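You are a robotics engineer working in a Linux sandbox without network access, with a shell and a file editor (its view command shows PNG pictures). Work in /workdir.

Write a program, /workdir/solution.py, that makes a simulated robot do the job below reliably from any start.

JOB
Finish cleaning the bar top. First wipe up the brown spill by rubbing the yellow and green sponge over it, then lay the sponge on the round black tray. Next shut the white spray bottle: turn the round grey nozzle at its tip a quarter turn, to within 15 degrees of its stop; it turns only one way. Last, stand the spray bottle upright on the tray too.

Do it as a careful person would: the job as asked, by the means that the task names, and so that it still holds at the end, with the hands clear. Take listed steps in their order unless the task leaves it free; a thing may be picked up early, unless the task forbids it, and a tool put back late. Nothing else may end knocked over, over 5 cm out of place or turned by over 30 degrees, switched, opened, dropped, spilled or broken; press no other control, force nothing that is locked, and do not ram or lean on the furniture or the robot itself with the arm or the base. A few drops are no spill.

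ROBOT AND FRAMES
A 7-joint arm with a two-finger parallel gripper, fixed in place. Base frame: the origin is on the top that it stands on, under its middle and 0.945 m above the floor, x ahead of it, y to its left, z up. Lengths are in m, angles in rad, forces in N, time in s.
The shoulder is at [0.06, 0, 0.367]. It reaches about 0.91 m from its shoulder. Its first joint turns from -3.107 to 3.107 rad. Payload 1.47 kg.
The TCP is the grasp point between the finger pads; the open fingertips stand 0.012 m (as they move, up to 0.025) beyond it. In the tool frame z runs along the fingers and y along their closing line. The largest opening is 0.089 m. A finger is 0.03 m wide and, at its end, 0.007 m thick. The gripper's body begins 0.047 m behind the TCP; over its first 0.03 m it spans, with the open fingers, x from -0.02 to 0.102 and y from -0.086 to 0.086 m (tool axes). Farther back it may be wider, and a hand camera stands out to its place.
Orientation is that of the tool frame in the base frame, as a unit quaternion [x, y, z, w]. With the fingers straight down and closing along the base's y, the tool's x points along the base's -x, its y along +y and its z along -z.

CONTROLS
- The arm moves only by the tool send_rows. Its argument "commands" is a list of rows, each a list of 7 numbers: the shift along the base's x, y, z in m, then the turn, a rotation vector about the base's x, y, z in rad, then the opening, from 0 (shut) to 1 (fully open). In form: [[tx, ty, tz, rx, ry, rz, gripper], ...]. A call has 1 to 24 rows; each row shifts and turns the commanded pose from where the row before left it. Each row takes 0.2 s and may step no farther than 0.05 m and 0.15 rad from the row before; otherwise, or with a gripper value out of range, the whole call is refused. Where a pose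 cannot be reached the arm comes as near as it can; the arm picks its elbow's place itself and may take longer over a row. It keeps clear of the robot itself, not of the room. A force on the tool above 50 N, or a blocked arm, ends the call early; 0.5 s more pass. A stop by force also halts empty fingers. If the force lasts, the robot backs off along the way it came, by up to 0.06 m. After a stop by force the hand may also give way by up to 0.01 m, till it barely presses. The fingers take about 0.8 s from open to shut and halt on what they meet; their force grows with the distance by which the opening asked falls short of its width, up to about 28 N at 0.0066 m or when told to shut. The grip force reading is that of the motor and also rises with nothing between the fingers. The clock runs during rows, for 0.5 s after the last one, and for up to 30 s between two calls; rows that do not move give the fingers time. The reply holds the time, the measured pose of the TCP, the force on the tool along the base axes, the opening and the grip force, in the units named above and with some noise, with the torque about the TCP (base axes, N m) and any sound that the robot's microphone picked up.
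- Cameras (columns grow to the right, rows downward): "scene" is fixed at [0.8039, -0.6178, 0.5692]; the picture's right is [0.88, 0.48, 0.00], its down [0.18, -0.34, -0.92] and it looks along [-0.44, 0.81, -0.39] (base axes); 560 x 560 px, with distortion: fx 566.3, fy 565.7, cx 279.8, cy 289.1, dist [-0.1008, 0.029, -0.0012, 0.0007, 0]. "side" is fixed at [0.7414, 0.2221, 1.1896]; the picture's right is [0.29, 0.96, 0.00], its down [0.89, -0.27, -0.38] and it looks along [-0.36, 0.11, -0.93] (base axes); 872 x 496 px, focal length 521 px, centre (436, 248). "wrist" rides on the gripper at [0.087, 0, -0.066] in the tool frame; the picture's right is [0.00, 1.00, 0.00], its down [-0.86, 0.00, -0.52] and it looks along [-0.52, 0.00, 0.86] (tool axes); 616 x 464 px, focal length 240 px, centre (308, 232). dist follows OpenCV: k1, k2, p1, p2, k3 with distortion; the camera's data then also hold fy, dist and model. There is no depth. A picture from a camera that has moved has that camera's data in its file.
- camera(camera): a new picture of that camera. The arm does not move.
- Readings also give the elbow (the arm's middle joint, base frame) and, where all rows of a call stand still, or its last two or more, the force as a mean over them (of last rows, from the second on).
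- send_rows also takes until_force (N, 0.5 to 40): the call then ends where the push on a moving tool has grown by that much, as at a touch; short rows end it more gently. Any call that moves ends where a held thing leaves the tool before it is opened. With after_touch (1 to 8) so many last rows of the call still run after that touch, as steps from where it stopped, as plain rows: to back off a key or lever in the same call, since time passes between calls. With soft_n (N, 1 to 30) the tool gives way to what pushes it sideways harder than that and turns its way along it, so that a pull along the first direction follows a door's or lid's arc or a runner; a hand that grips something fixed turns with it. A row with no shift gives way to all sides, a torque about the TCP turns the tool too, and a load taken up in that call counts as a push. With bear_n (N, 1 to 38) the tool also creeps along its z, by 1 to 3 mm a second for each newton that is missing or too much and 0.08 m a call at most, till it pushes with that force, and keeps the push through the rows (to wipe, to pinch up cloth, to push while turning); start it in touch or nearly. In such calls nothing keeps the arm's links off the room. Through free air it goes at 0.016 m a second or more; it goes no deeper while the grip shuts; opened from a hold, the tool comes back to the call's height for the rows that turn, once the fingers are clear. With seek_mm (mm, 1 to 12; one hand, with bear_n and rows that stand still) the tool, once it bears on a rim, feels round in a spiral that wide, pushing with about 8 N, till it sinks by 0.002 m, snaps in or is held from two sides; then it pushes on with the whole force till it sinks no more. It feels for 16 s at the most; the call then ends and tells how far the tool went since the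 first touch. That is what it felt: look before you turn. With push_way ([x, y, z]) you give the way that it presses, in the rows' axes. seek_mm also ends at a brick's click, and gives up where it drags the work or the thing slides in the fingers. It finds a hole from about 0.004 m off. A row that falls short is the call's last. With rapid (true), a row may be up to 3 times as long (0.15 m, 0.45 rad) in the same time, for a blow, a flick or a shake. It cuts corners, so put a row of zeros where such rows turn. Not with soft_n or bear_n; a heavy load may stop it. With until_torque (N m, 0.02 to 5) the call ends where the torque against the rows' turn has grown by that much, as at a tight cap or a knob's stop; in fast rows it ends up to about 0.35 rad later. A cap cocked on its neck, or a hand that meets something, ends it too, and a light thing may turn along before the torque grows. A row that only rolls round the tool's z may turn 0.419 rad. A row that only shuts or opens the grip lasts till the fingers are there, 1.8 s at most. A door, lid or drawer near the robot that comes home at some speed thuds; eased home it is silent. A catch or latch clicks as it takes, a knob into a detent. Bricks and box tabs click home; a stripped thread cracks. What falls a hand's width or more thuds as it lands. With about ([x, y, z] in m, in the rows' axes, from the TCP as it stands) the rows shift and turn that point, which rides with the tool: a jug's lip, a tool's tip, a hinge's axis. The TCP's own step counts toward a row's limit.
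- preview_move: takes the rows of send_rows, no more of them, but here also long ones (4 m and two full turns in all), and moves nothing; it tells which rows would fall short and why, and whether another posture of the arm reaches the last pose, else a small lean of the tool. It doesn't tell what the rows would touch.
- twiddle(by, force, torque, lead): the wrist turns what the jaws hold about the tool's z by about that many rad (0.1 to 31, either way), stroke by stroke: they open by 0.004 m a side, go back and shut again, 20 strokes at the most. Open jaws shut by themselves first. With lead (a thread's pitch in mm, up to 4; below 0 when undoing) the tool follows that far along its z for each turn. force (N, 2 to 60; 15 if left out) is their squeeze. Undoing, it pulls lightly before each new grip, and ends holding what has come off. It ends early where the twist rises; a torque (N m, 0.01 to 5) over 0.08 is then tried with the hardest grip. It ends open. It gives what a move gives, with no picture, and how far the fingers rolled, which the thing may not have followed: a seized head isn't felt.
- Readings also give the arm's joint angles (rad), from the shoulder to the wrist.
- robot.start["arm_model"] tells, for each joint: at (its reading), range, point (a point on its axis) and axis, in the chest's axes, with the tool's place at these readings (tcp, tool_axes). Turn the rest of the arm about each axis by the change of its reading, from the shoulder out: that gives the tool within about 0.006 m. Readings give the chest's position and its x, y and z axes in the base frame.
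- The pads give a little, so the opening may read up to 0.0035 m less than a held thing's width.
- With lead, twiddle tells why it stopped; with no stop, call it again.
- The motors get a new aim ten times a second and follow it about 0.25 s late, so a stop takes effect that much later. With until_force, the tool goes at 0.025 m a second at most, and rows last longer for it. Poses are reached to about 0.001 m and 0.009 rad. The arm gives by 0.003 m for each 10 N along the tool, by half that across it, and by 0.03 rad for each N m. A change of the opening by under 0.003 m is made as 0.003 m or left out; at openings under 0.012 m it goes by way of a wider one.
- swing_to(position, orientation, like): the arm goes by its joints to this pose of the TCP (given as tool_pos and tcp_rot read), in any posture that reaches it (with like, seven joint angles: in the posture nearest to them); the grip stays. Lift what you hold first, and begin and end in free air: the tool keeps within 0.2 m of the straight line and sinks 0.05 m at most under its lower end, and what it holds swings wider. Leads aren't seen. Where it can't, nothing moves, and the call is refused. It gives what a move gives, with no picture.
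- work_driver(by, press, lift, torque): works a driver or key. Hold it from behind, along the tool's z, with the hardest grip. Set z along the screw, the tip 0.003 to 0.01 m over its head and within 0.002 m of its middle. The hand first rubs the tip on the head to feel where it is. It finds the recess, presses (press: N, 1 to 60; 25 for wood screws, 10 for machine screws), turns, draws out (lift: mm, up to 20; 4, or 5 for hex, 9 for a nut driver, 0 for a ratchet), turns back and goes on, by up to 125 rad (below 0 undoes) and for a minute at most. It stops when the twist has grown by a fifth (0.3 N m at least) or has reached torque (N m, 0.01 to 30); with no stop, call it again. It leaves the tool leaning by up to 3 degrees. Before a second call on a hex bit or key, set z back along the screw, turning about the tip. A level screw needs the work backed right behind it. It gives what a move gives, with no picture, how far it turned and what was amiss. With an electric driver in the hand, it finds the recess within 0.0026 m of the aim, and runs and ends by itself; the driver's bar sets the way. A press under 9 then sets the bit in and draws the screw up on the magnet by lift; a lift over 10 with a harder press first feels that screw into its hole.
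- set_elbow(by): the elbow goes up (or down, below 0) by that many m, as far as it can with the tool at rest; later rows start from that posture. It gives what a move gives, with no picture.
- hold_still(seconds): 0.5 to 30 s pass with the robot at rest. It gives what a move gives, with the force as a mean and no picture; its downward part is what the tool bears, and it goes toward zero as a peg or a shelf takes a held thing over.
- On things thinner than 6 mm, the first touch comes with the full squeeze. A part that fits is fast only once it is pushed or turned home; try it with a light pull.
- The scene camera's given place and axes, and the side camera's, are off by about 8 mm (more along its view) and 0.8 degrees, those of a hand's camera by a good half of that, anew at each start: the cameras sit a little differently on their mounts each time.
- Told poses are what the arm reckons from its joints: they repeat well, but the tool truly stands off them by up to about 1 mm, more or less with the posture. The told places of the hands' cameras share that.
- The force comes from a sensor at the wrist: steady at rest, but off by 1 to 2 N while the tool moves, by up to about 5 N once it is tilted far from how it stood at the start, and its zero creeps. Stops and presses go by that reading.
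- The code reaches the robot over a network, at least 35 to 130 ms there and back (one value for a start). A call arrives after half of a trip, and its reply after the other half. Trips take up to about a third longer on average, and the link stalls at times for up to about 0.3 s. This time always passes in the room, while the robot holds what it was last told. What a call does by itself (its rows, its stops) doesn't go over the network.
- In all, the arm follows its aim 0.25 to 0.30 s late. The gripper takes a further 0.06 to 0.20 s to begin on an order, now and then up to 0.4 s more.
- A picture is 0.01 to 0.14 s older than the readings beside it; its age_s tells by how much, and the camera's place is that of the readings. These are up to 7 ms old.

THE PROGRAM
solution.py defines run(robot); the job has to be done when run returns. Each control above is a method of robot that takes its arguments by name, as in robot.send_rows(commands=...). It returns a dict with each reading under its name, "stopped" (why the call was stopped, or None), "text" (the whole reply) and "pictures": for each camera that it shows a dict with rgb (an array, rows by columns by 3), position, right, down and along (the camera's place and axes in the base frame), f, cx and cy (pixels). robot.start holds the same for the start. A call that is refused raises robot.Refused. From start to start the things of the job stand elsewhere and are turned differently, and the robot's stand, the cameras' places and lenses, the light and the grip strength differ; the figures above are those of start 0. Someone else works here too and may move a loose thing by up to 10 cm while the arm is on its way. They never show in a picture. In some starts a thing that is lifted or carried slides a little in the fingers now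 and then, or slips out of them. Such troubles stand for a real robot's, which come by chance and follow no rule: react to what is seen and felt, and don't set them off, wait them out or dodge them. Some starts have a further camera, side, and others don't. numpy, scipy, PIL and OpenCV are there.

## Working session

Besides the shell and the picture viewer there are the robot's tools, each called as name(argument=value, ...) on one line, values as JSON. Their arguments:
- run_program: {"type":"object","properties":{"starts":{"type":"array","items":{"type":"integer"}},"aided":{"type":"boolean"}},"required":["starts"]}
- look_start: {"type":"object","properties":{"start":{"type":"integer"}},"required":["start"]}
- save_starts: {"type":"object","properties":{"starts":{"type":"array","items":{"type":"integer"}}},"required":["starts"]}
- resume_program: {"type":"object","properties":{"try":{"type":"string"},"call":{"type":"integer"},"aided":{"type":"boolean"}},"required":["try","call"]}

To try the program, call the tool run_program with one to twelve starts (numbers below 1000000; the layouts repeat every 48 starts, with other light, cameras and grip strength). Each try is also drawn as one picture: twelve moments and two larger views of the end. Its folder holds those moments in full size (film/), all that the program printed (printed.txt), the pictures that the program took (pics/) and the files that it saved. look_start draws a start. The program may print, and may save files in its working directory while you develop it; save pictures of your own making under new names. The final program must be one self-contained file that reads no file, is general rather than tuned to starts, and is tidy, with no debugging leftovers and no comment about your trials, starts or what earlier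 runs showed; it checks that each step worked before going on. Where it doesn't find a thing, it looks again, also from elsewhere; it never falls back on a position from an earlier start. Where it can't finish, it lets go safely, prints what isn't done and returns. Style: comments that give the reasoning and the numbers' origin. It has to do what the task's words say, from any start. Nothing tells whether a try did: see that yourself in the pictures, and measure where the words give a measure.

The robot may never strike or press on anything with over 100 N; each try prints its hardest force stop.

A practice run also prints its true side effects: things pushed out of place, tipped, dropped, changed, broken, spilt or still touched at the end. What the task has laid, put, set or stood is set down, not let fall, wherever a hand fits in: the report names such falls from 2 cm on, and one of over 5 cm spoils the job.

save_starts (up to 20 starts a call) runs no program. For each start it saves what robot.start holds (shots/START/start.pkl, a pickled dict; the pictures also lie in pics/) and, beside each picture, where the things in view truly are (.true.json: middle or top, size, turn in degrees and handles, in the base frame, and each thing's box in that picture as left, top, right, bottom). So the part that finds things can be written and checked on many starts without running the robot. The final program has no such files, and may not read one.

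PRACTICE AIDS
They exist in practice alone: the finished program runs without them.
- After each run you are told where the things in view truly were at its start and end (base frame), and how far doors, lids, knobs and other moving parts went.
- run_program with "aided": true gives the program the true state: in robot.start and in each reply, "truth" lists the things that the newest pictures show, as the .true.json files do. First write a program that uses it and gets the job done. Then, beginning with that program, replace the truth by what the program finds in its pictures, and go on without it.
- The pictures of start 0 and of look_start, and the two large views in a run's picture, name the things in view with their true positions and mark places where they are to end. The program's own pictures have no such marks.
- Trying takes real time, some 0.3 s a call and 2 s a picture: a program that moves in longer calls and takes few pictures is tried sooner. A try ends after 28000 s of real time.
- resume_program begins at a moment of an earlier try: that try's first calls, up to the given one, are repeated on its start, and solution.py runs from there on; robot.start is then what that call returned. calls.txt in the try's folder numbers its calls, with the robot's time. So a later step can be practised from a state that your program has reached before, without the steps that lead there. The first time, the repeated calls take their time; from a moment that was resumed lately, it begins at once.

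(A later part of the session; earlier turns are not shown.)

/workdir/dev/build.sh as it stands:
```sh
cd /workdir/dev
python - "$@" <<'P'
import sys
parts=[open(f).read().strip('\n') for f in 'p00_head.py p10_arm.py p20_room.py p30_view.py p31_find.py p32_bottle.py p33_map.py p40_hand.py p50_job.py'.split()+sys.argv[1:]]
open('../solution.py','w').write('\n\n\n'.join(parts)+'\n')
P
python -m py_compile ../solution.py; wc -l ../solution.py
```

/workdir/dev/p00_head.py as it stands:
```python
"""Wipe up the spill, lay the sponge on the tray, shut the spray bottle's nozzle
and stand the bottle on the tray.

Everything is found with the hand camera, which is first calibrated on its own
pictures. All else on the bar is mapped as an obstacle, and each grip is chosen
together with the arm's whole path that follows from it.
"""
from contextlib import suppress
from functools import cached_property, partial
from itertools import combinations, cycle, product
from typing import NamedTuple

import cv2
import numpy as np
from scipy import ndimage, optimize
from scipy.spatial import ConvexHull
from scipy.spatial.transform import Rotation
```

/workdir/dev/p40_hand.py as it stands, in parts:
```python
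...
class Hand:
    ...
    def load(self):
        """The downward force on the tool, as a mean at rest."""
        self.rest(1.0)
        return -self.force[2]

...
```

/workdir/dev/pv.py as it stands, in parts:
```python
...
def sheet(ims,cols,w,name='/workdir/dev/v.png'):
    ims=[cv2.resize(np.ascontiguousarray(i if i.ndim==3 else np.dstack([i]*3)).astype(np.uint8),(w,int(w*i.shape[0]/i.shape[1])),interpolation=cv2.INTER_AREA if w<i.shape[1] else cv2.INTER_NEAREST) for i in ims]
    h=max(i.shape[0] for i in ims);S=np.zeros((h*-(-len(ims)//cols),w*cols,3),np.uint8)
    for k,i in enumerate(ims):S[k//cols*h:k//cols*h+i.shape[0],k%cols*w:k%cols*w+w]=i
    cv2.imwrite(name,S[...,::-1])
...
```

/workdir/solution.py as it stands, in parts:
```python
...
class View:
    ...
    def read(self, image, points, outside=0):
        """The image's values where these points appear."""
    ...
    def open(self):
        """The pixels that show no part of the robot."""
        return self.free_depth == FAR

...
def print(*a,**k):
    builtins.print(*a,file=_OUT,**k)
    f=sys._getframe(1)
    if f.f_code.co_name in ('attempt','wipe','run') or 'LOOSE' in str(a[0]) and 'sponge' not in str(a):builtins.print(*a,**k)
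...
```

```bash
cd /workdir/dev; sed -n 150,273p p30_view.py; cat p31_find.py p33_map.py
```

```text
        rays = self.own_rays(pixels) @ axes.T
        return origin + rays * (height - origin[2]) / np.minimum(rays[..., 2:], -1e-3)

    def read(self, image, points, outside=0):
        """The image's values where these points appear."""
        pixels = np.clip(self.project(points), -9, 9999).astype(np.float32)
        table = np.zeros((-(-pixels[..., 0].size // 1000) * 1000, 2), np.float32)
        table[:pixels[..., 0].size] = pixels.reshape(-1, 2)
        values = cv2.remap(np.asarray(image, np.float32), table.reshape(-1, 1000, 2), None,
                           cv2.INTER_LINEAR, borderValue=(outside,) * 3)
        return values.reshape(-1, *image.shape[2:])[:pixels[..., 0].size].reshape(points.shape[:-1] + image.shape[2:])

    def level_picture(self, image, grid, height):
        """The same for a whole level grid, raised to this height; but much faster."""
        origin, axes = self.pose
        first = grid[0, 0]
        own = np.array([grid[0, 1] - first, grid[1, 0] - first, first + height * EZ - origin]) @ axes
        lens = np.array([[self.f, 0, self.centre[0]], [0, self.f, self.centre[1]], [0, 0, 1]])
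        return cv2.warpPerspective(image, lens @ own.T, grid.shape[1::-1],
                                   flags=cv2.INTER_LINEAR | cv2.WARP_INVERSE_MAP)

    @cached_property
    def free_depth(self):
        """How far each pixel sees before it meets the robot; FAR where it does not."""
        rays = self.own_rays(np.stack(np.indices(self.shape)[::-1], -1)).astype(np.float32)
        origin, axes = self.told
        depth = np.full(self.shape, FAR, np.float32)
        depth[int(self.project(self.tool[0] + self.tool[1] @ BODY_EDGE)[1]):] = 0
        for centre, radius in [*zip(*self.robot_balls), *COLUMN_BALLS]:
            own = (centre - origin) @ axes
            distance = np.linalg.norm(own)
            if distance > 0.03:
                behind = rays @ (own / distance).astype(np.float32) > np.sqrt(1 - ((radius + 0.004) / distance) ** 2)
                depth[behind] = np.minimum(depth[behind], distance - radius)
        for box in (PLATE, ([*POLE - 0.03, 0.1], [*POLE + 0.03, 0.5])):
            outline = box_corners(*box)
            if ((outline - origin) @ axes[:, 2]).min() > 0.02:
                hull = cv2.convexHull(self.project(outline).astype(np.int32))
                behind = cv2.fillConvexPoly(np.zeros(self.shape, np.uint8), hull, 1) > 0
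                depth[behind] = np.minimum(depth[behind], box_distance(origin, *box))
        return depth

    @cached_property
    def open(self):
        """The pixels that show no part of the robot."""
        return self.free_depth == FAR

    def shows(self, points):
        """Which points are in the picture, and not behind the robot."""
        return self.read(self.free_depth, points) > np.linalg.norm(points - self.pose[0], axis=-1)

    @cached_property
    def tints(self):
        """Lightness, log(green / red) and log(blue / green), against the bar top."""
        colour = (self.rgb / self.mount.bar_colour).astype(np.float32)
        # A burnt-out channel is brighter than it reads; it gets the brightest one's value.
        colour = np.where(self.rgb < BURNT, colour, colour.max(-1, keepdims=True))
        red, green, blue = np.moveaxis(cv2.GaussianBlur(colour, (0, 0), 0.6) + 0.02, -1, 0)
        a, b = np.log(green / red), np.log(blue / green)
        # Brown loses its red first, which is then judged from its blue.
        brownish = (self.rgb[..., 0] >= BURNT) & (self.rgb[..., 1] < BURNT) & (b > -0.35)
        return green.copy(), np.where(brownish, np.minimum(a, 0.7 * b), a), b

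    # The colours, each from 0 to 1. In the two tints the bar and all that is white,
    # grey or black lie at (0, 0) to (0.1, 0.1), the scourer near (0.5, -0.25), the
    # foam (-0.05, -0.5), the collar (0.8, 0.07), the spill (-0.17, -0.24), and the
    # floor (-0.2, -0.12) at a lightness of 0.3. The limits lie between these.

    @property
    def green(self):
        _, a, b = self.tints
        return ramp(a, 0.12, 0.3) * ramp(b, -0.04, -0.11)

    @property
    def yellow(self):
        _, a, b = self.tints
        return ramp(a - 0.8 * b, 0.1, 0.22) * ramp(b, -0.12, -0.25) * (1 - self.green)

    @cached_property
    def teal(self):
        light, a, b = self.tints
        return ramp(a, 0.17, 0.35) * ramp(b, -0.1, -0.04) * ramp(light, 0.06, 0.1)

    @property
    def brown(self):
        light, a, b = self.tints
        return (ramp(b, -0.07, -0.15) * ramp(a, -0.04, -0.1) * ramp(a, -0.36, -0.28)
                * ramp(light, 0.4, 0.5) * (1 - self.yellow))

    @cached_property
    def white(self):
        light, a, b = self.tints
        return ramp(light, 0.35, 0.5) * ramp(np.hypot(a - 0.05, b - 0.05), 0.27, 0.17)

    @property
    def black(self):
        light, a, b = self.tints
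        return ramp(light, 0.72, 0.58) * ramp(a + b, -0.14, -0.04) * ramp(a, 0.28, 0.2)

    @property
    def floor(self):
        light, a, b = self.tints
        return (light < 0.6) & (a + b < -0.05) & (a > -0.45) & (b > -0.4)

    @cached_property
    def past_fingers(self):
        """The open pixels, and those round the black fingers that are pale or coloured."""
        by_fingers = (self.free_depth > 0) & (self.free_depth < 0.13)
        return self.open | by_fingers & ((self.tints[0] > 0.65) | (self.green + self.yellow > 0.5))

    @cached_property
    def edge_layers(self):
        light, a, b = self.tints
        return np.dstack([np.log(light), a, b, self.teal])

    @cached_property
    def spots(self):
        """Rays to distinctive spots, and what each looks like."""
        grey = cv2.convertScaleAbs(cv2.cvtColor(self.rgb, cv2.COLOR_RGB2GRAY),
                                   alpha=max(1, 210 / self.mount.bar_colour[1]))
        sift = cv2.SIFT_create(1500, contrastThreshold=0.012, enable_precise_upscale=True)
        spots, looks = sift.detectAndCompute(grey, self.open.astype(np.uint8))
        return self.own_rays(np.reshape([spot.pt for spot in spots], (-1, 2))), looks

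# ---------------------------------------------------------------- finding things

def level_grid(height, step, middle=(0.45, 0), half=(0.7, 1.0)):
    """Points on a level plane; by default over all that is in reach."""
    x, y = (m + np.arange(-h, h + step / 2, step) for m, h in zip(middle[:2], half))
    return np.stack(np.broadcast_arrays(x[:, None], y, height), -1)


def votes(views, colour, points):
    """For each point: the sum of this colour over the views, and how many see it."""
    seen = [view.shows(points).astype(np.float32) for view in views]
    return (sum(view.read(getattr(view, colour), points) * s for view, s in zip(views, seen)), sum(seen))


def find_tray(views, near=None):
    """The place where a black disc of the tray's size fits best, with none round it."""
    step = 0.004
    grid = level_grid(TRAY_RIM, step) if near is None else level_grid(TRAY_RIM, step, near.place, (0.36, 0.36))
    black, seen = votes(views, "black", grid)
    radius = level_distance(level_grid(0, step, (0, 0), (0.2, 0.2)), 0)
    inside, round_it = ramp(radius, TRAY_RADIUS + step / 2, TRAY_RADIUS - step / 2), radius < 0.2
    share = np.minimum(seen, 1) * (2 * black / np.maximum(seen, 1e-6) - 1)
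    score = cv2.filter2D(share, -1, (2 * inside - 1) * round_it, borderType=cv2.BORDER_CONSTANT)
    if near is not None:
        # Where too little of the rim shows, the tray is taken to have stayed.
        score -= 1500 * level_distance(grid, near.place)
    place = grid.reshape(-1, 3)[score.argmax()] * [1, 1, 0]
    distance = level_distance(grid, place)
    within, ring = distance < TRAY_RADIUS, abs(distance - TRAY_RADIUS - 0.015) < 0.008
    if (np.minimum(seen, 1)[within].mean() > (0.6 if near is None else 0.15)
            and black[within].sum() > 0.6 * seen[within].sum() and black[ring].sum() <= 0.4 * seen[ring].sum()):
        return Thing(place)
    return None


def find_spill(views):
    """Points all over the spill: the smoothest brown patch with pale bar top round
    it. The cork coaster has its colour and size, but is more speckled than wood."""
    step = 0.003
    grid = level_grid(0, step)
    brown, seen = votes(views, "brown", grid)
    patches, _ = ndimage.label(ndimage.binary_opening(brown > np.maximum(0.4 * seen, 1.3), iterations=2))
    grains = [abs(cv2.GaussianBlur(view.tints[0], (0, 0), 0.7) / cv2.GaussianBlur(view.tints[0], (0, 0), 2) - 1)
              for view in views]
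    best, least = None, np.inf
    for k in 1 + np.nonzero(np.bincount(patches.ravel())[1:] * step ** 2 > 0.0025)[0]:
        patch = ndimage.binary_fill_holes(patches == k)
        inner = grid[ndimage.binary_erosion(patch, iterations=4)]
        ring = grid[abs(ndimage.distance_transform_edt(~patch) * step - 0.025) < 0.008]
        speckles = []
        for view, grain in zip(views, grains):
            pale = ring[view.read((view.tints[0] > 0.8) & view.open, ring) > 0.99]
            if len(inner) and view.read(view.brown * view.open, inner).mean() > 0.85 and len(pale) > len(ring) / 2:
                speckles.append([np.median(view.read(grain, points)) for points in (inner, pale)])
        if len(speckles) > 1:
            own, wood = np.median(speckles, 0)
            # Wood's grain is about 0.005, cork's 0.01 to 0.02; burnt-out wood shows none.
            if own < min(least, 1.3 * max(wood, 0.005)):
                best, least = grid[patch], own
    return best


def spill_remains(views, spill):
    """The points round the former spill that are brown in any view (a lamp's
    glare can hide them in another), and the share of it that the views show."""
    step = 0.002
    grid = level_grid(0, step, spill.mean(0), np.ptp(spill, axis=0) / 2 + 0.03)
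    brown, seen = np.zeros(grid.shape[:2], bool), np.zeros(len(spill), bool)
    for view in views:
        clear = view.open & ~ndimage.binary_dilation(view.green + view.yellow > 0.5, iterations=4)
        brown |= view.read(view.brown * clear, grid) > 0.5
        seen |= view.read(clear, spill) > 0.5
    return grid[ndimage.binary_opening(brown, np.ones((2, 2)))], seen.mean()


def sponge_skin(step=0.003):
    """Points on the sponge about its middle, their normals times area, and which are green."""
    points, normals = [], []
    for axis, side in product(range(3), (-1, 1)):
        counts = np.where(np.arange(3) == axis, 1, np.round(SPONGE / step)).astype(int)
        face = ((np.indices(counts).reshape(3, -1).T + 0.5) / counts - 0.5) * SPONGE
        face[:, axis] = side * SPONGE[axis] / 2
        points.append(face)
        normals.append(0 * face + side * np.eye(3)[axis] * SPONGE.prod() / SPONGE[axis] / len(face))
    points = np.concatenate(points)
    return points, np.concatenate(normals), points[:, 2] > SPONGE[2] / 2 - SCOURER


def find_sponge(views, tray=None, rests=tuple(SPONGE_RESTS)):
    """The pose in which the sponge's model covers the most green and yellow
    pixels and the fewest others."""
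    skin, normals, is_green = sponge_skin()
    # Red: what a green point earns; green: what a yellow one earns; blue: seen at all.
    gains = [(np.dstack([v.green, v.yellow]) @ np.float32([[2, 1.2, 0], [1.2, 2, 0]]) + np.float32([-1, -1, 1]))
             * v.past_fingers[..., None] for v in views]

    def thing(x, rest):
        on_tray = tray is not None and level_distance(x[:2], tray.place[:2]) < TRAY_FLAT
        return Thing(np.array([x[0], x[1], TRAY_FLOOR * on_tray]), x[2], rest)

    def cover(x, rest, used):
        """Pixels matched less pixels missed, pixels seen, and pixels in all."""
        own = SPONGE_RESTS[rest].T
        points = thing(x, rest).to_base(skin @ own + sponge_size(rest)[2] / 2 * EZ)
        facing, sums = normals @ own @ turn(EZ, x[2]).T, np.zeros(3)
        for k in used:
            rays = views[k].pose[0] - points
            area = np.maximum((rays * facing).sum(1), 0) * views[k].f ** 2 / (rays ** 2).sum(1) ** 1.5
            gain = views[k].read(gains[k], points)
            sums += area @ np.where(is_green, gain[:, 0], gain[:, 1]), area @ gain[:, 2], area.sum()
        return sums

    guesses = []
    for view in views:
        blobs, count = ndimage.label(ndimage.binary_opening((view.green + view.yellow > 0.5) & view.past_fingers))
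        for k in 1 + np.nonzero(np.bincount(blobs.ravel())[1:] > 100)[0]:
            place = view.onto(np.argwhere(blobs == k).mean(0)[::-1], 0.025)
            size = (blobs == k).sum() * (np.linalg.norm(place - view.pose[0]) / view.f) ** 2
            if (0.0012 < size < 0.04 and level_distance(place, 0) < 1.2
                    and all(level_distance(place, other) > 0.025 for other in guesses)):
                guesses.append(place)
    trials = []
    for place, rest in product(guesses, rests):
        used = [k for k, view in enumerate(views) if view.read(np.ones(view.shape), place[None])[0]]
        turns = np.arange(0, 2 * np.pi if rest in ("side", "end") else np.pi, np.pi / 8)
        score, yaw = max((cover(np.array([*place[:2], yaw]), rest, used)[0], yaw) for yaw in turns)
        trials.append((score, np.array([*place[:2], yaw]), rest, used))
    best, most = None, 0
    for _, x, rest, used in sorted(trials, key=lambda trial: -trial[0])[:5]:
        x = optimize.minimize(lambda x: -cover(x, rest, used)[0], x, method="Nelder-Mead", options=dict(
            initial_simplex=x + np.vstack([np.zeros(3), np.diag([0.012, 0.012, 0.3])]), xatol=5e-4, fatol=1)).x
        score, seen, whole = cover(x, rest, used)
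        if score > max(most, 0.55 * seen) and seen > 0.3 * whole:
            best, most = thing(x, rest), score
    return best


# ---------------------------------------------------------------- mapping the rest

def bare_margins(view, tray):
    """For each pixel, how many pixels away the nearest one is that does not show
    bare bar top, spill, tray, floor or robot. Clear glass and polished steel take on
    these colours, but give themselves away by their edges."""
    light, a, b = view.tints
    even = cv2.morphologyEx(light, cv2.MORPH_GRADIENT, np.ones((3, 3))) < 0.12 * (light + 0.3)
    below = view.onto(np.stack(np.indices(view.shape)[::-1], -1), TRAY_RIM)
    pale = (light > 0.55) & (abs(a) < 0.17) & (abs(b) < 0.2) | (view.brown > 0.3)
    black_behind = (level_distance(below, tray.place) < TRAY_RADIUS) | ~view.open
    dark = black_behind & (view.black > 0.5) | view.floor
    return ndimage.distance_transform_edt((pale | dark) & even).astype(np.float32)


def near(mask, distance):
    """The cells of the map within this distance of a marked one."""
    return ndimage.distance_transform_edt(~mask) * Room.GRID_STEP <= distance


def group_sizes(mask):
    """For each marked cell, how many hang together with it."""
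    groups, _ = ndimage.label(mask, np.ones((3, 3, 3)))
    return np.bincount(groups.ravel())[groups]


def find_rims(views):
    """Middles and radii of the rims of glasses. Of a clear glass little else shows, but
    its rim is a thin dark line that all views put on the same level circle."""
    step = 0.003
    grid = level_grid(0, step)
    radius = level_distance(level_grid(0, step, (0, 0), (0.06, 0.06)), 0)
    lines = []
    for view in views:
        dark = cv2.morphologyEx(view.edge_layers[..., 0], cv2.MORPH_BLACKHAT, np.ones((5, 5)))
        lines.append(np.dstack([cv2.dilate(ramp(dark, 0.03, 0.12), np.ones((2, 2))) * view.open, view.open]))
    best, size = np.zeros(grid.shape[:2]), np.zeros((*grid.shape[:2], 2))
    for height in np.arange(0.08, 0.3, 0.006):
        total = sum(view.level_picture(line, grid, height) for view, line in zip(views, lines))
        share = total[..., 0] / (total[..., 1] + 1)      # one view alone proves little
        for r in np.arange(0.028, 0.051, step):
            on, beside = ramp(abs(radius - r), step, 0), ramp(abs(abs(radius - r) - 0.008), step, 0)
            score = cv2.filter2D(share, -1, on / on.sum() - beside / beside.sum())
            size[score > best] = height, r
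            best = np.maximum(best, score)
    # A rim scores 0.4 to 0.6, lines that meet by chance up to 0.3.
    peaks = (best == ndimage.maximum_filter(best, 9)) & (best > 0.32)
    return [(place + height * EZ, r) for place, (height, r) in zip(grid[peaks], size[peaks])]


def map_clutter(views, room, spill):
    """A grid of distances to the other things on the bar. A cell is empty if a
    view looks through it at a bare surface. Of the rest, those count that rise
    from a footprint, and those above one that account for what nothing else in
    the pictures does, like the rim of a clear glass."""
    step = Room.GRID_STEP
    cells = Room.GRID_LOW + step * np.stack(np.indices((*Room.GRID_SHAPE[:2], int(TALLEST / step))), -1)
    ground = cells[:, :, 0] + 0.006 * EZ
    margins = [bare_margins(view, room.tray) for view in views]
    floor, seen = votes(views, "floor", ground)
    bare = sum((view.read(margin, ground) > 1.5) & view.shows(ground) for view, margin in zip(views, margins))
    known = ((room.bottle_distance(ground + 0.05 * EZ) < 0.015) | (room.sponge_distance(ground) < 0.025)
             | (level_distance(ground, room.tray.place) < TRAY_RADIUS + 0.018)
             | (box_distance(ground, *PLATE) < 0.015))
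    known[tuple(np.round((spill - Room.GRID_LOW)[:, :2] / step).astype(int).T)] = True
    footprint = ndimage.gaussian_filter(np.where(known, 0, 1 - bare / np.maximum(seen, 1)), 1) > 0.5

    def emptied(view, margin, points):
        half_cell = 0.7 * step * view.f / np.linalg.norm(points - view.pose[0], axis=-1)
        return (view.read(margin, points) > half_cell) & view.shows(points)

    against = np.repeat(2 * known[..., None], cells.shape[2], -1)
    for view, margin in zip(views, margins):
        left = against <= 1
        against[left] += emptied(view, margin, cells[left])
    solid, layer, footed = np.zeros(against.shape, bool), footprint, near(footprint, 0.03)
    for k in range(1, solid.shape[2]):
        # Things widen upwards by one in three at most.
        layer = solid[..., k] = (layer if k % 3 else near(layer, step)) & footed & (against[..., k] == 0)
    solid[solid] = room.bottle_distance(cells[solid]) > 0.02

    # The bar's own edge looks like a footprint, but has no glass above it.
    inland = ~near(ndimage.binary_opening(floor > 0.7 * seen + 0.1, iterations=3), 0.07)
    loose = (against <= 1) & ~solid & inland[..., None]
    loose[loose] = room.bottle_distance(cells[loose]) > 0.03
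    looks, support = 0, -2 * against[loose]
    for view, margin in zip(views, margins):
        drawn = np.zeros(view.shape, bool)
        pixels = np.round(view.project(cells[solid | known[..., None] & (cells[..., 2] < 0.035)])).astype(int)
        drawn[tuple(pixels[((pixels >= 0) & (pixels < view.shape[::-1])).all(1)].T[::-1])] = True
        unexplained = view.open & (ndimage.distance_transform_edt(~drawn) > 4)
        support += (view.read(unexplained, cells[loose]) > 0.5) & ~emptied(view, margin, cells[loose])
        looks += view.shows(cells[loose])
    loose[loose] = support >= np.where(footed[np.nonzero(loose)[:2]], np.clip(looks - 1, 2, 3), 4)
    # Rays that cross by chance leave a few cells; high up, near the camera, some dozens.
    loose &= group_sizes(loose) >= 8
    solid |= loose & ((group_sizes(loose | solid) >= 40) | (cells[..., 2] < 0.2))

    height = (solid * cells[..., 2]).max(-1, keepdims=True)
    for middle, radius in find_rims(views):
        if room.bottle_distance(middle) > 0.02:
            within = level_distance(ground, middle) < radius + 0.005      # the bowl may bulge
            height[within] = np.maximum(height[within], middle[2])
    # Pale tops come out up to 0.02 m too low. What is lower than the sponge is left out.
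    filled = (step * np.arange(Room.GRID_SHAPE[2]) <= height + 0.021) & (height > 0.035)
    return step * ndimage.distance_transform_edt(~filled).astype(np.float32)
```

```bash
cd /workdir/dev; sh build.sh; cp ../solution.py clean_50.py; for f in p20_room p32_bottle p40_hand p50_job; do cp $f.py ${f%%_*}_bak50.py; done; python - <<'P'
import ast,re
s=open('/workdir/solution.py').read();t=ast.parse(s)
names=set()
for n in ast.walk(t):
    if isinstance(n,(ast.FunctionDef,ast.ClassDef)):names.add(n.name)
    if isinstance(n,ast.Attribute) and isinstance(n.ctx,ast.Store):names.add(n.attr)
for n in t.body:
    if isinstance(n,ast.Assign):
        for x in ast.walk(n.targets[0]):
            if isinstance(x,ast.Name):names.add(x.id)
    if isinstance(n,(ast.Import,ast.ImportFrom)):names|={a.asname or a.name for a in n.names}
print([n for n in names if len(re.findall(r'\b'+n+r'\b',s))<2])
print(max(map(len,s.split('\n'))), [w for w in ('open(','pickle','truth','spy','FAULT','trial ','start 0') if w in s])
P
md5sum ../solution.py
```

```text
2177 ../solution.py
[]
118 ['open(']
2cde32aae40b3df9cbccd5cb12e6acb2  ../solution.py
```

run_program(starts=[270262,371015,550392,394969,130010,48027])

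```text
start 270262: the program ran to its end; ended at 313 s after 212 calls; force stops 0; side effects: none; picture: runs/050_start270262/film.png
truly, at the start (base frame, m): sponge middle [0.531, 0.632, 0.016]; round tray middle [0.636, 0.212, 0.012], turned -135.0 degrees; spray bottle nozzle middle [0.294, 0.303, 0.259], turned to 90.0 degrees (shut 0.0, open 90.0); spray bottle middle [0.343, 0.302, 0.135], turned -1.0 degrees; spray bottle trigger middle [0.307, 0.302, 0.225], turned to -0.0 degrees (shut 0.0, open 20.0); plain tall glass middle [0.484, -0.039, 0.113], turned -135.0 degrees
truly, at the end (base frame, m): sponge middle [0.66, 0.281, 0.02]; round tray middle [0.636, 0.212, 0.012], turned -135.0 degrees; spray bottle nozzle middle [0.517, 0.156, 0.263], turned to 0.9 degrees (shut 0.0, open 90.0); spray bottle middle [0.566, 0.16, 0.139], turned 5.0 degrees; spray bottle trigger middle [0.529, 0.157, 0.229], turned to -0.0 degrees (shut 0.0, open 20.0); ice cube middle [0.786, -0.01, 0.221], turned -128.0 degrees; ice cube middle [0.773, 0.001, 0.194], turned -141.0 degrees; ice cube middle [0.796, 0.02, 0.194], turned -137.0 degrees; ice cube middle [0.801, -0.013, 0.195], turned -141.0 degrees; twist-off cap middle [0.912, 0.368, 0.226], turned -105.0 degrees; sugar-rimmed glass middle [0.79, 0.004, 0.113], turned -135.0 degrees; plain tall glass middle [0.484, -0.039, 0.113], turned -135.0 degrees; scored flap middle [0.786, 0.363, 0.095], turned to 0.0 degrees (shut 0.0, open 80.0); pour spout middle [1.031, 0.267, 0.301], turned -111.0 degrees
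truly, parts that move: spray bottle nozzle turns from 0 (shut) to 90 (open) degrees: 90 at the start, 0.9 to 90 on the way, 0.9 at the end; spray bottle trigger turns from 0 (shut) to 20 (open) degrees: -0 at the start, -0 to -0 on the way, -0 at the end; ring pull turns from 0 (shut) to 85 (open) degrees: -0 at the start, -0 to -0 on the way, -0 at the end; scored flap turns from 0 (shut) to 80 (open) degrees: 0 at the start, 0 to 0 on the way, 0 at the end; top bar drawer unit drawer slides from 0 (shut) to 475 (open) mm: 0 at the start, 0 to 0 on the way, 0 at the end
The spill is wiped up, the nozzle is shut, and sponge and bottle are on the tray.

start 371015: the program ran to its end; ended at 371 s after 244 calls; force stops 0; side effects: none; picture: runs/050_start371015/film.png
truly, at the start (base frame, m): sponge middle [0.214, -0.25, 0.016]; round tray middle [0.566, -0.141, 0.012], turned -45.0 degrees; spray bottle nozzle middle [0.573, -0.574, 0.259], turned to 90.0 degrees (shut 0.0, open 90.0); spray bottle middle [0.622, -0.575, 0.135], turned -1.0 degrees; spray bottle trigger middle [0.585, -0.574, 0.225], turned to -0.0 degrees (shut 0.0, open 20.0)
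truly, at the end (base frame, m): sponge middle [0.555, -0.065, 0.02]; round tray middle [0.566, -0.141, 0.012], turned -45.0 degrees; spray bottle nozzle middle [0.527, -0.229, 0.263], turned to 0.0 degrees (shut 0.0, open 90.0); spray bottle middle [0.576, -0.23, 0.139], turned -1.0 degrees; spray bottle trigger middle [0.54, -0.229, 0.229], turned to -0.0 degrees (shut 0.0, open 20.0)
truly, parts that move: spray bottle nozzle turns from 0 (shut) to 90 (open) degrees: 90 at the start, -0 to 90 on the way, 0 at the end; spray bottle trigger turns from 0 (shut) to 20 (open) degrees: -0 at the start, -0 to -0 on the way, -0 at the end; scored flap turns from 0 (shut) to 80 (open) degrees: 0 at the start, 0 to 0 on the way, 0 at the end; ring pull turns from 0 (shut) to 85 (open) degrees: -0 at the start, -0 to -0 on the way, -0 at the end; top bar drawer unit drawer slides from 0 (shut) to 475 (open) mm: 0 at the start, 0 to 0 on the way, 0 at the end
survey: not found: bottle
The spill is wiped up, the nozzle is shut, and sponge and bottle are on the tray.

start 550392: the program ran to its end; ended at 316 s after 212 calls; force stops 0; side effects: none; picture: runs/050_start550392/film.png
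truly, at the start (base frame, m): sponge middle [0.62, 0.603, 0.016]; round tray middle [0.636, 0.212, 0.012], turned -135.0 degrees; spray bottle nozzle middle [0.188, 0.318, 0.259], turned to 90.0 degrees (shut 0.0, open 90.0); spray bottle middle [0.213, 0.276, 0.135], turned -59.0 degrees; spray bottle trigger middle [0.194, 0.307, 0.225], turned to -0.0 degrees (shut 0.0, open 20.0)
truly, at the end (base frame, m): sponge middle [0.711, 0.193, 0.02]; round tray middle [0.636, 0.212, 0.012], turned -135.0 degrees; spray bottle nozzle middle [0.532, 0.21, 0.263], turned to 0.1 degrees (shut 0.0, open 90.0); spray bottle middle [0.578, 0.228, 0.139], turned 21.0 degrees; spray bottle trigger middle [0.544, 0.215, 0.229], turned to -0.0 degrees (shut 0.0, open 20.0); ice cube middle [0.786, -0.01, 0.221], turned -128.0 degrees; ice cube middle [0.773, 0.001, 0.194], turned -141.0 degrees; ice cube middle [0.796, 0.02, 0.194], turned -137.0 degrees; ice cube middle [0.801, -0.013, 0.195], turned -141.0 degrees; plain tall glass middle [0.484, -0.039, 0.113], turned -135.0 degrees; ice cube middle [0.809, -0.001, 0.148], turned -103.0 degrees; sugar-rimmed glass middle [0.79, 0.004, 0.113], turned -135.0 degrees
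truly, parts that move: spray bottle nozzle turns from 0 (shut) to 90 (open) degrees: 90 at the start, 0 to 90 on the way, 0.1 at the end; spray bottle trigger turns from 0 (shut) to 20 (open) degrees: -0 at the start, -0 to -0 on the way, -0 at the end; ring pull turns from 0 (shut) to 85 (open) degrees: -0 at the start, -0 to -0 on the way, -0 at the end; scored flap turns from 0 (shut) to 80 (open) degrees: 0 at the start, 0 to 0 on the way, 0 at the end; top bar drawer unit drawer slides from 0 (shut) to 475 (open) mm: 0 at the start, 0 to 0 on the way, 0 at the end; second bar drawer unit drawer slides from 0 (shut) to 475 (open) mm: 0 at the start, 0 to 0 on the way, 0 at the end
The spill is wiped up, the nozzle is shut, and sponge and bottle are on the tray.

start 394969: the program ran to its end; ended at 304 s after 207 calls; force stops 0; side effects: none; picture: runs/050_start394969/film.png
truly, at the start (base frame, m): sponge middle [0.652, 0.461, 0.016]; round tray middle [0.601, 0.177, 0.012], turned -135.0 degrees; spray bottle nozzle middle [0.197, 0.334, 0.259], turned to 90.0 degrees (shut 0.0, open 90.0); spray bottle middle [0.211, 0.287, 0.135], turned -73.0 degrees; spray bottle trigger middle [0.201, 0.322, 0.225], turned to -0.0 degrees (shut 0.0, open 20.0); plain tall glass middle [0.449, -0.074, 0.113], turned -135.0 degrees; coaster middle [0.368, 0.078, 0.003], turned -127.0 degrees
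truly, at the end (base frame, m): sponge middle [0.632, 0.11, 0.02]; round tray middle [0.601, 0.177, 0.012], turned -135.0 degrees; spray bottle nozzle middle [0.475, 0.206, 0.263], turned to 0.0 degrees (shut 0.0, open 90.0); spray bottle middle [0.524, 0.212, 0.139], turned 7.0 degrees; spray bottle trigger middle [0.487, 0.207, 0.229], turned to -0.0 degrees (shut 0.0, open 20.0); ice cube middle [0.751, -0.045, 0.221], turned -128.0 degrees; ice cube middle [0.737, -0.035, 0.194], turned -141.0 degrees; ice cube middle [0.76, -0.016, 0.194], turned -137.0 degrees; ice cube middle [0.766, -0.049, 0.195], turned -141.0 degrees; ice cube middle [0.774, -0.036, 0.148], turned -103.0 degrees; twist-off cap middle [0.877, 0.333, 0.226], turned -105.0 degrees; plain tall glass middle [0.449, -0.074, 0.113], turned -135.0 degrees; scored flap middle [0.751, 0.327, 0.095], turned to 0.0 degrees (shut 0.0, open 80.0); sugar-rimmed glass middle [0.755, -0.031, 0.113], turned -135.0 degrees; ring pull middle [0.76, 0.347, 0.097], turned to -0.0 degrees (shut 0.0, open 85.0)
truly, parts that move: spray bottle nozzle turns from 0 (shut) to 90 (open) degrees: 90 at the start, 0 to 90 on the way, 0 at the end; spray bottle trigger turns from 0 (shut) to 20 (open) degrees: -0 at the start, -0 to -0 on the way, -0 at the end; scored flap turns from 0 (shut) to 80 (open) degrees: 0 at the start, 0 to 0 on the way, 0 at the end; ring pull turns from 0 (shut) to 85 (open) degrees: -0 at the start, -0 to -0 on the way, -0 at the end
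The spill is wiped up, the nozzle is shut, and sponge and bottle are on the tray.

start 130010: the program ran to its end; ended at 329 s after 221 calls; force stops 0; side effects: none; picture: runs/050_start130010/film.png
truly, at the start (base frame, m): sponge middle [0.566, 0.633, 0.016]; round tray middle [0.636, 0.212, 0.012], turned -135.0 degrees; spray bottle nozzle middle [0.264, 0.31, 0.259], turned to 90.0 degrees (shut 0.0, open 90.0); spray bottle middle [0.306, 0.284, 0.135], turned -32.0 degrees; spray bottle trigger middle [0.275, 0.304, 0.225], turned to -0.0 degrees (shut 0.0, open 20.0)
truly, at the end (base frame, m): sponge middle [0.653, 0.279, 0.02]; round tray middle [0.636, 0.212, 0.012], turned -135.0 degrees; spray bottle nozzle middle [0.516, 0.147, 0.263], turned to 0.0 degrees (shut 0.0, open 90.0); spray bottle middle [0.564, 0.157, 0.139], turned 11.0 degrees; spray bottle trigger middle [0.528, 0.15, 0.229], turned to -0.0 degrees (shut 0.0, open 20.0); ice cube middle [0.786, -0.01, 0.221], turned -128.0 degrees; plain tall glass middle [0.484, -0.039, 0.113], turned -135.0 degrees; sugar-rimmed glass middle [0.79, 0.004, 0.113], turned -135.0 degrees
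truly, parts that move: spray bottle nozzle turns from 0 (shut) to 90 (open) degrees: 90 at the start, -0 to 90 on the way, 0 at the end; spray bottle trigger turns from 0 (shut) to 20 (open) degrees: -0 at the start, -0 to -0 on the way, -0 at the end; ring pull turns from 0 (shut) to 85 (open) degrees: -0 at the start, -0 to -0 on the way, -0 at the end; scored flap turns from 0 (shut) to 80 (open) degrees: 0 at the start, 0 to 0 on the way, 0 at the end
The spill is wiped up, the nozzle is shut, and sponge and bottle are on the tray.

start 48027: the program ran to its end; ended at 303 s after 199 calls; force stops 0; side effects: none; picture: runs/050_start48027/film.png
truly, at the start (base frame, m): sponge middle [0.49, 0.578, 0.016]; round tray middle [0.566, 0.141, 0.012], turned -135.0 degrees; spray bottle nozzle middle [0.263, 0.255, 0.259], turned to 90.0 degrees (shut 0.0, open 90.0); spray bottle middle [0.265, 0.205, 0.135], turned -88.0 degrees; spray bottle trigger middle [0.264, 0.242, 0.225], turned to -0.0 degrees (shut 0.0, open 20.0)
truly, at the end (base frame, m): sponge middle [0.64, 0.125, 0.02]; round tray middle [0.566, 0.141, 0.012], turned -135.0 degrees; spray bottle nozzle middle [0.428, 0.166, 0.263], turned to 0.0 degrees (shut 0.0, open 90.0); spray bottle middle [0.477, 0.16, 0.139], turned -7.0 degrees; spray bottle trigger middle [0.44, 0.164, 0.229], turned to -0.0 degrees (shut 0.0, open 20.0); ice cube middle [0.715, -0.081, 0.221], turned -128.0 degrees; ice cube middle [0.702, -0.07, 0.194], turned -141.0 degrees; ice cube middle [0.725, -0.051, 0.194], turned -137.0 degrees
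truly, parts that move: spray bottle nozzle turns from 0 (shut) to 90 (open) degrees: 90 at the start, -0 to 90 on the way, 0 at the end; spray bottle trigger turns from 0 (shut) to 20 (open) degrees: -0 at the start, -0 to -0 on the way, -0 at the end; ring pull turns from 0 (shut) to 85 (open) degrees: -0 at the start, -0 to -0 on the way, -0 at the end; scored flap turns from 0 (shut) to 80 (open) degrees: 0 at the start, 0 to 0 on the way, 0 at the end
The spill is wiped up, the nozzle is shut, and sponge and bottle are on the tray.
```

```bash
cd /workdir; OMP_NUM_THREADS=1 python dev/spillcheck.py $(cd runs; ls -d 050_* 033_*); ls runs/050_start371015/pics | head -30 | tr '\n' ' '
```

```text
033_start277795 spill at 0.43 0.45, 86 cm2; still brown 0.0%
033_start475775 spill at 0.43 0.44, 80 cm2; still brown 0.0%
033_start56325 spill at 0.40 0.42, 89 cm2; still brown 0.0%
033_start606786 spill at 0.39 0.42, 78 cm2; still brown 0.0%
033_start766794 spill at 0.45 0.47, 88 cm2; still brown 0.0%
033_start940436 spill at 0.44 0.46, 93 cm2; still brown 0.0%
050_start130010 spill at 0.43 0.45, 87 cm2; still brown 0.0%
050_start270262 spill at 0.43 0.46, 78 cm2; still brown 0.0%
050_start371015 spill at 0.32 -0.35, 86 cm2; still brown 0.0%
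050_start394969 spill at 0.39 0.41, 82 cm2; still brown 0.0%
050_start48027 spill at 0.36 0.38, 85 cm2; still brown 0.0%
050_start550392 spill at 0.44 0.45, 87 cm2; still brown 0.0%
000_scene.json 000_scene.png 000_side.json 000_side.png 000_wrist.json 000_wrist.png 004_wrist.json 004_wrist.png 009_wrist.json 009_wrist.png 014_wrist.json 014_wrist.png 020_wrist.json 020_wrist.png 023_wrist.json 023_wrist.png 028_wrist.json 028_wrist.png 032_wrist.json 032_wrist.png 035_wrist.json 035_wrist.png 039_wrist.json 039_wrist.png 042_wrist.json 042_wrist.png 047_wrist.json 047_wrist.png 052_wrist.json 052_wrist.png 
```

View /workdir/dev/spills.png

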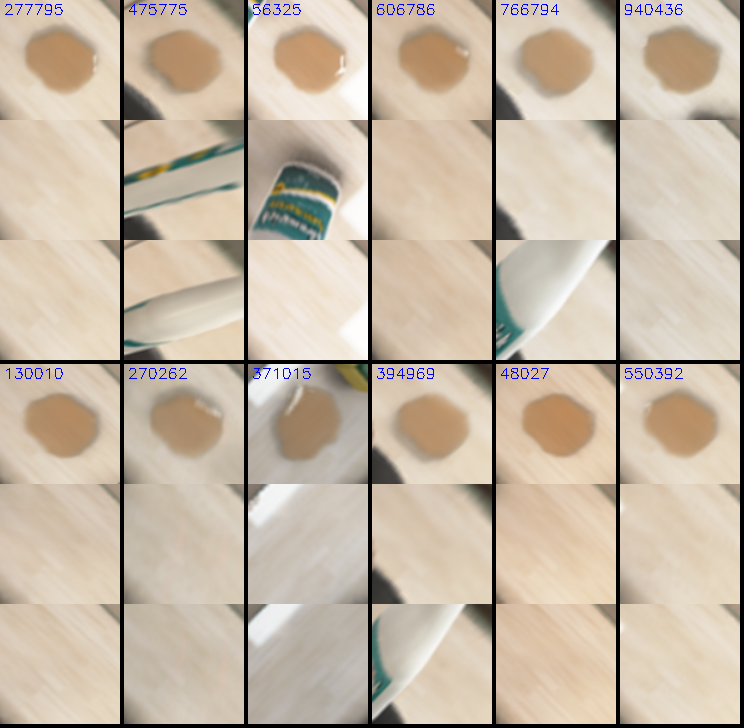

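```bash
cd /workdir/dev; cat > s371.py <<'P'
exec(open('/workdir/dev/pv.py').read())
import json
from PIL import Image
d='/workdir/runs/050_start371015/pics/'
fs=sorted(glob.glob(d+'*_wrist.png'))[1:21]
ims=[]
for f in fs:
    j=json.load(open(f[:-3]+'json'));I=np.array(Image.open(f).convert('RGB'))
    ax=np.column_stack([j[k] for k in('right','down','along')]);o=(np.array([.61,-.575,.235])-j['position'])@ax
    u=np.array([308,232])+240*o[:2]/o[2];print(f[-13:],u.round(),round(o[2],2))
    cv2.circle(I,tuple(int(x) for x in u),45,(255,0,0),2);ims.append(I)
sheet(ims,5,380)
P
OMP_NUM_THREADS=1 python s371.py
```

```text
004_wrist.png [ 93. 356.] 0.51
009_wrist.png [ 610. -400.] 0.19
014_wrist.png [410. 541.] 0.53
020_wrist.png [731. 227.] 0.44
023_wrist.png [ 670. -221.] 0.34
028_wrist.png [614. 494.] 0.61
032_wrist.png [944. -99.] 0.28
035_wrist.png [648. 235.] 0.41
039_wrist.png [450. 306.] 0.46
042_wrist.png [229.  73.] 0.34
047_wrist.png [124. 438.] 0.52
052_wrist.png [ 372. -498.] 0.18
058_wrist.png [468. 473.] 0.53
064_wrist.png [780. 113.] 0.35
068_wrist.png [ 525. -219.] 0.36
073_wrist.png [651. 439.] 0.56
077_wrist.png [ 767. -128.] 0.28
080_wrist.png [583. 156.] 0.37
084_wrist.png [421. 210.] 0.42
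088_wrist.png [102. 114.] 0.35
```

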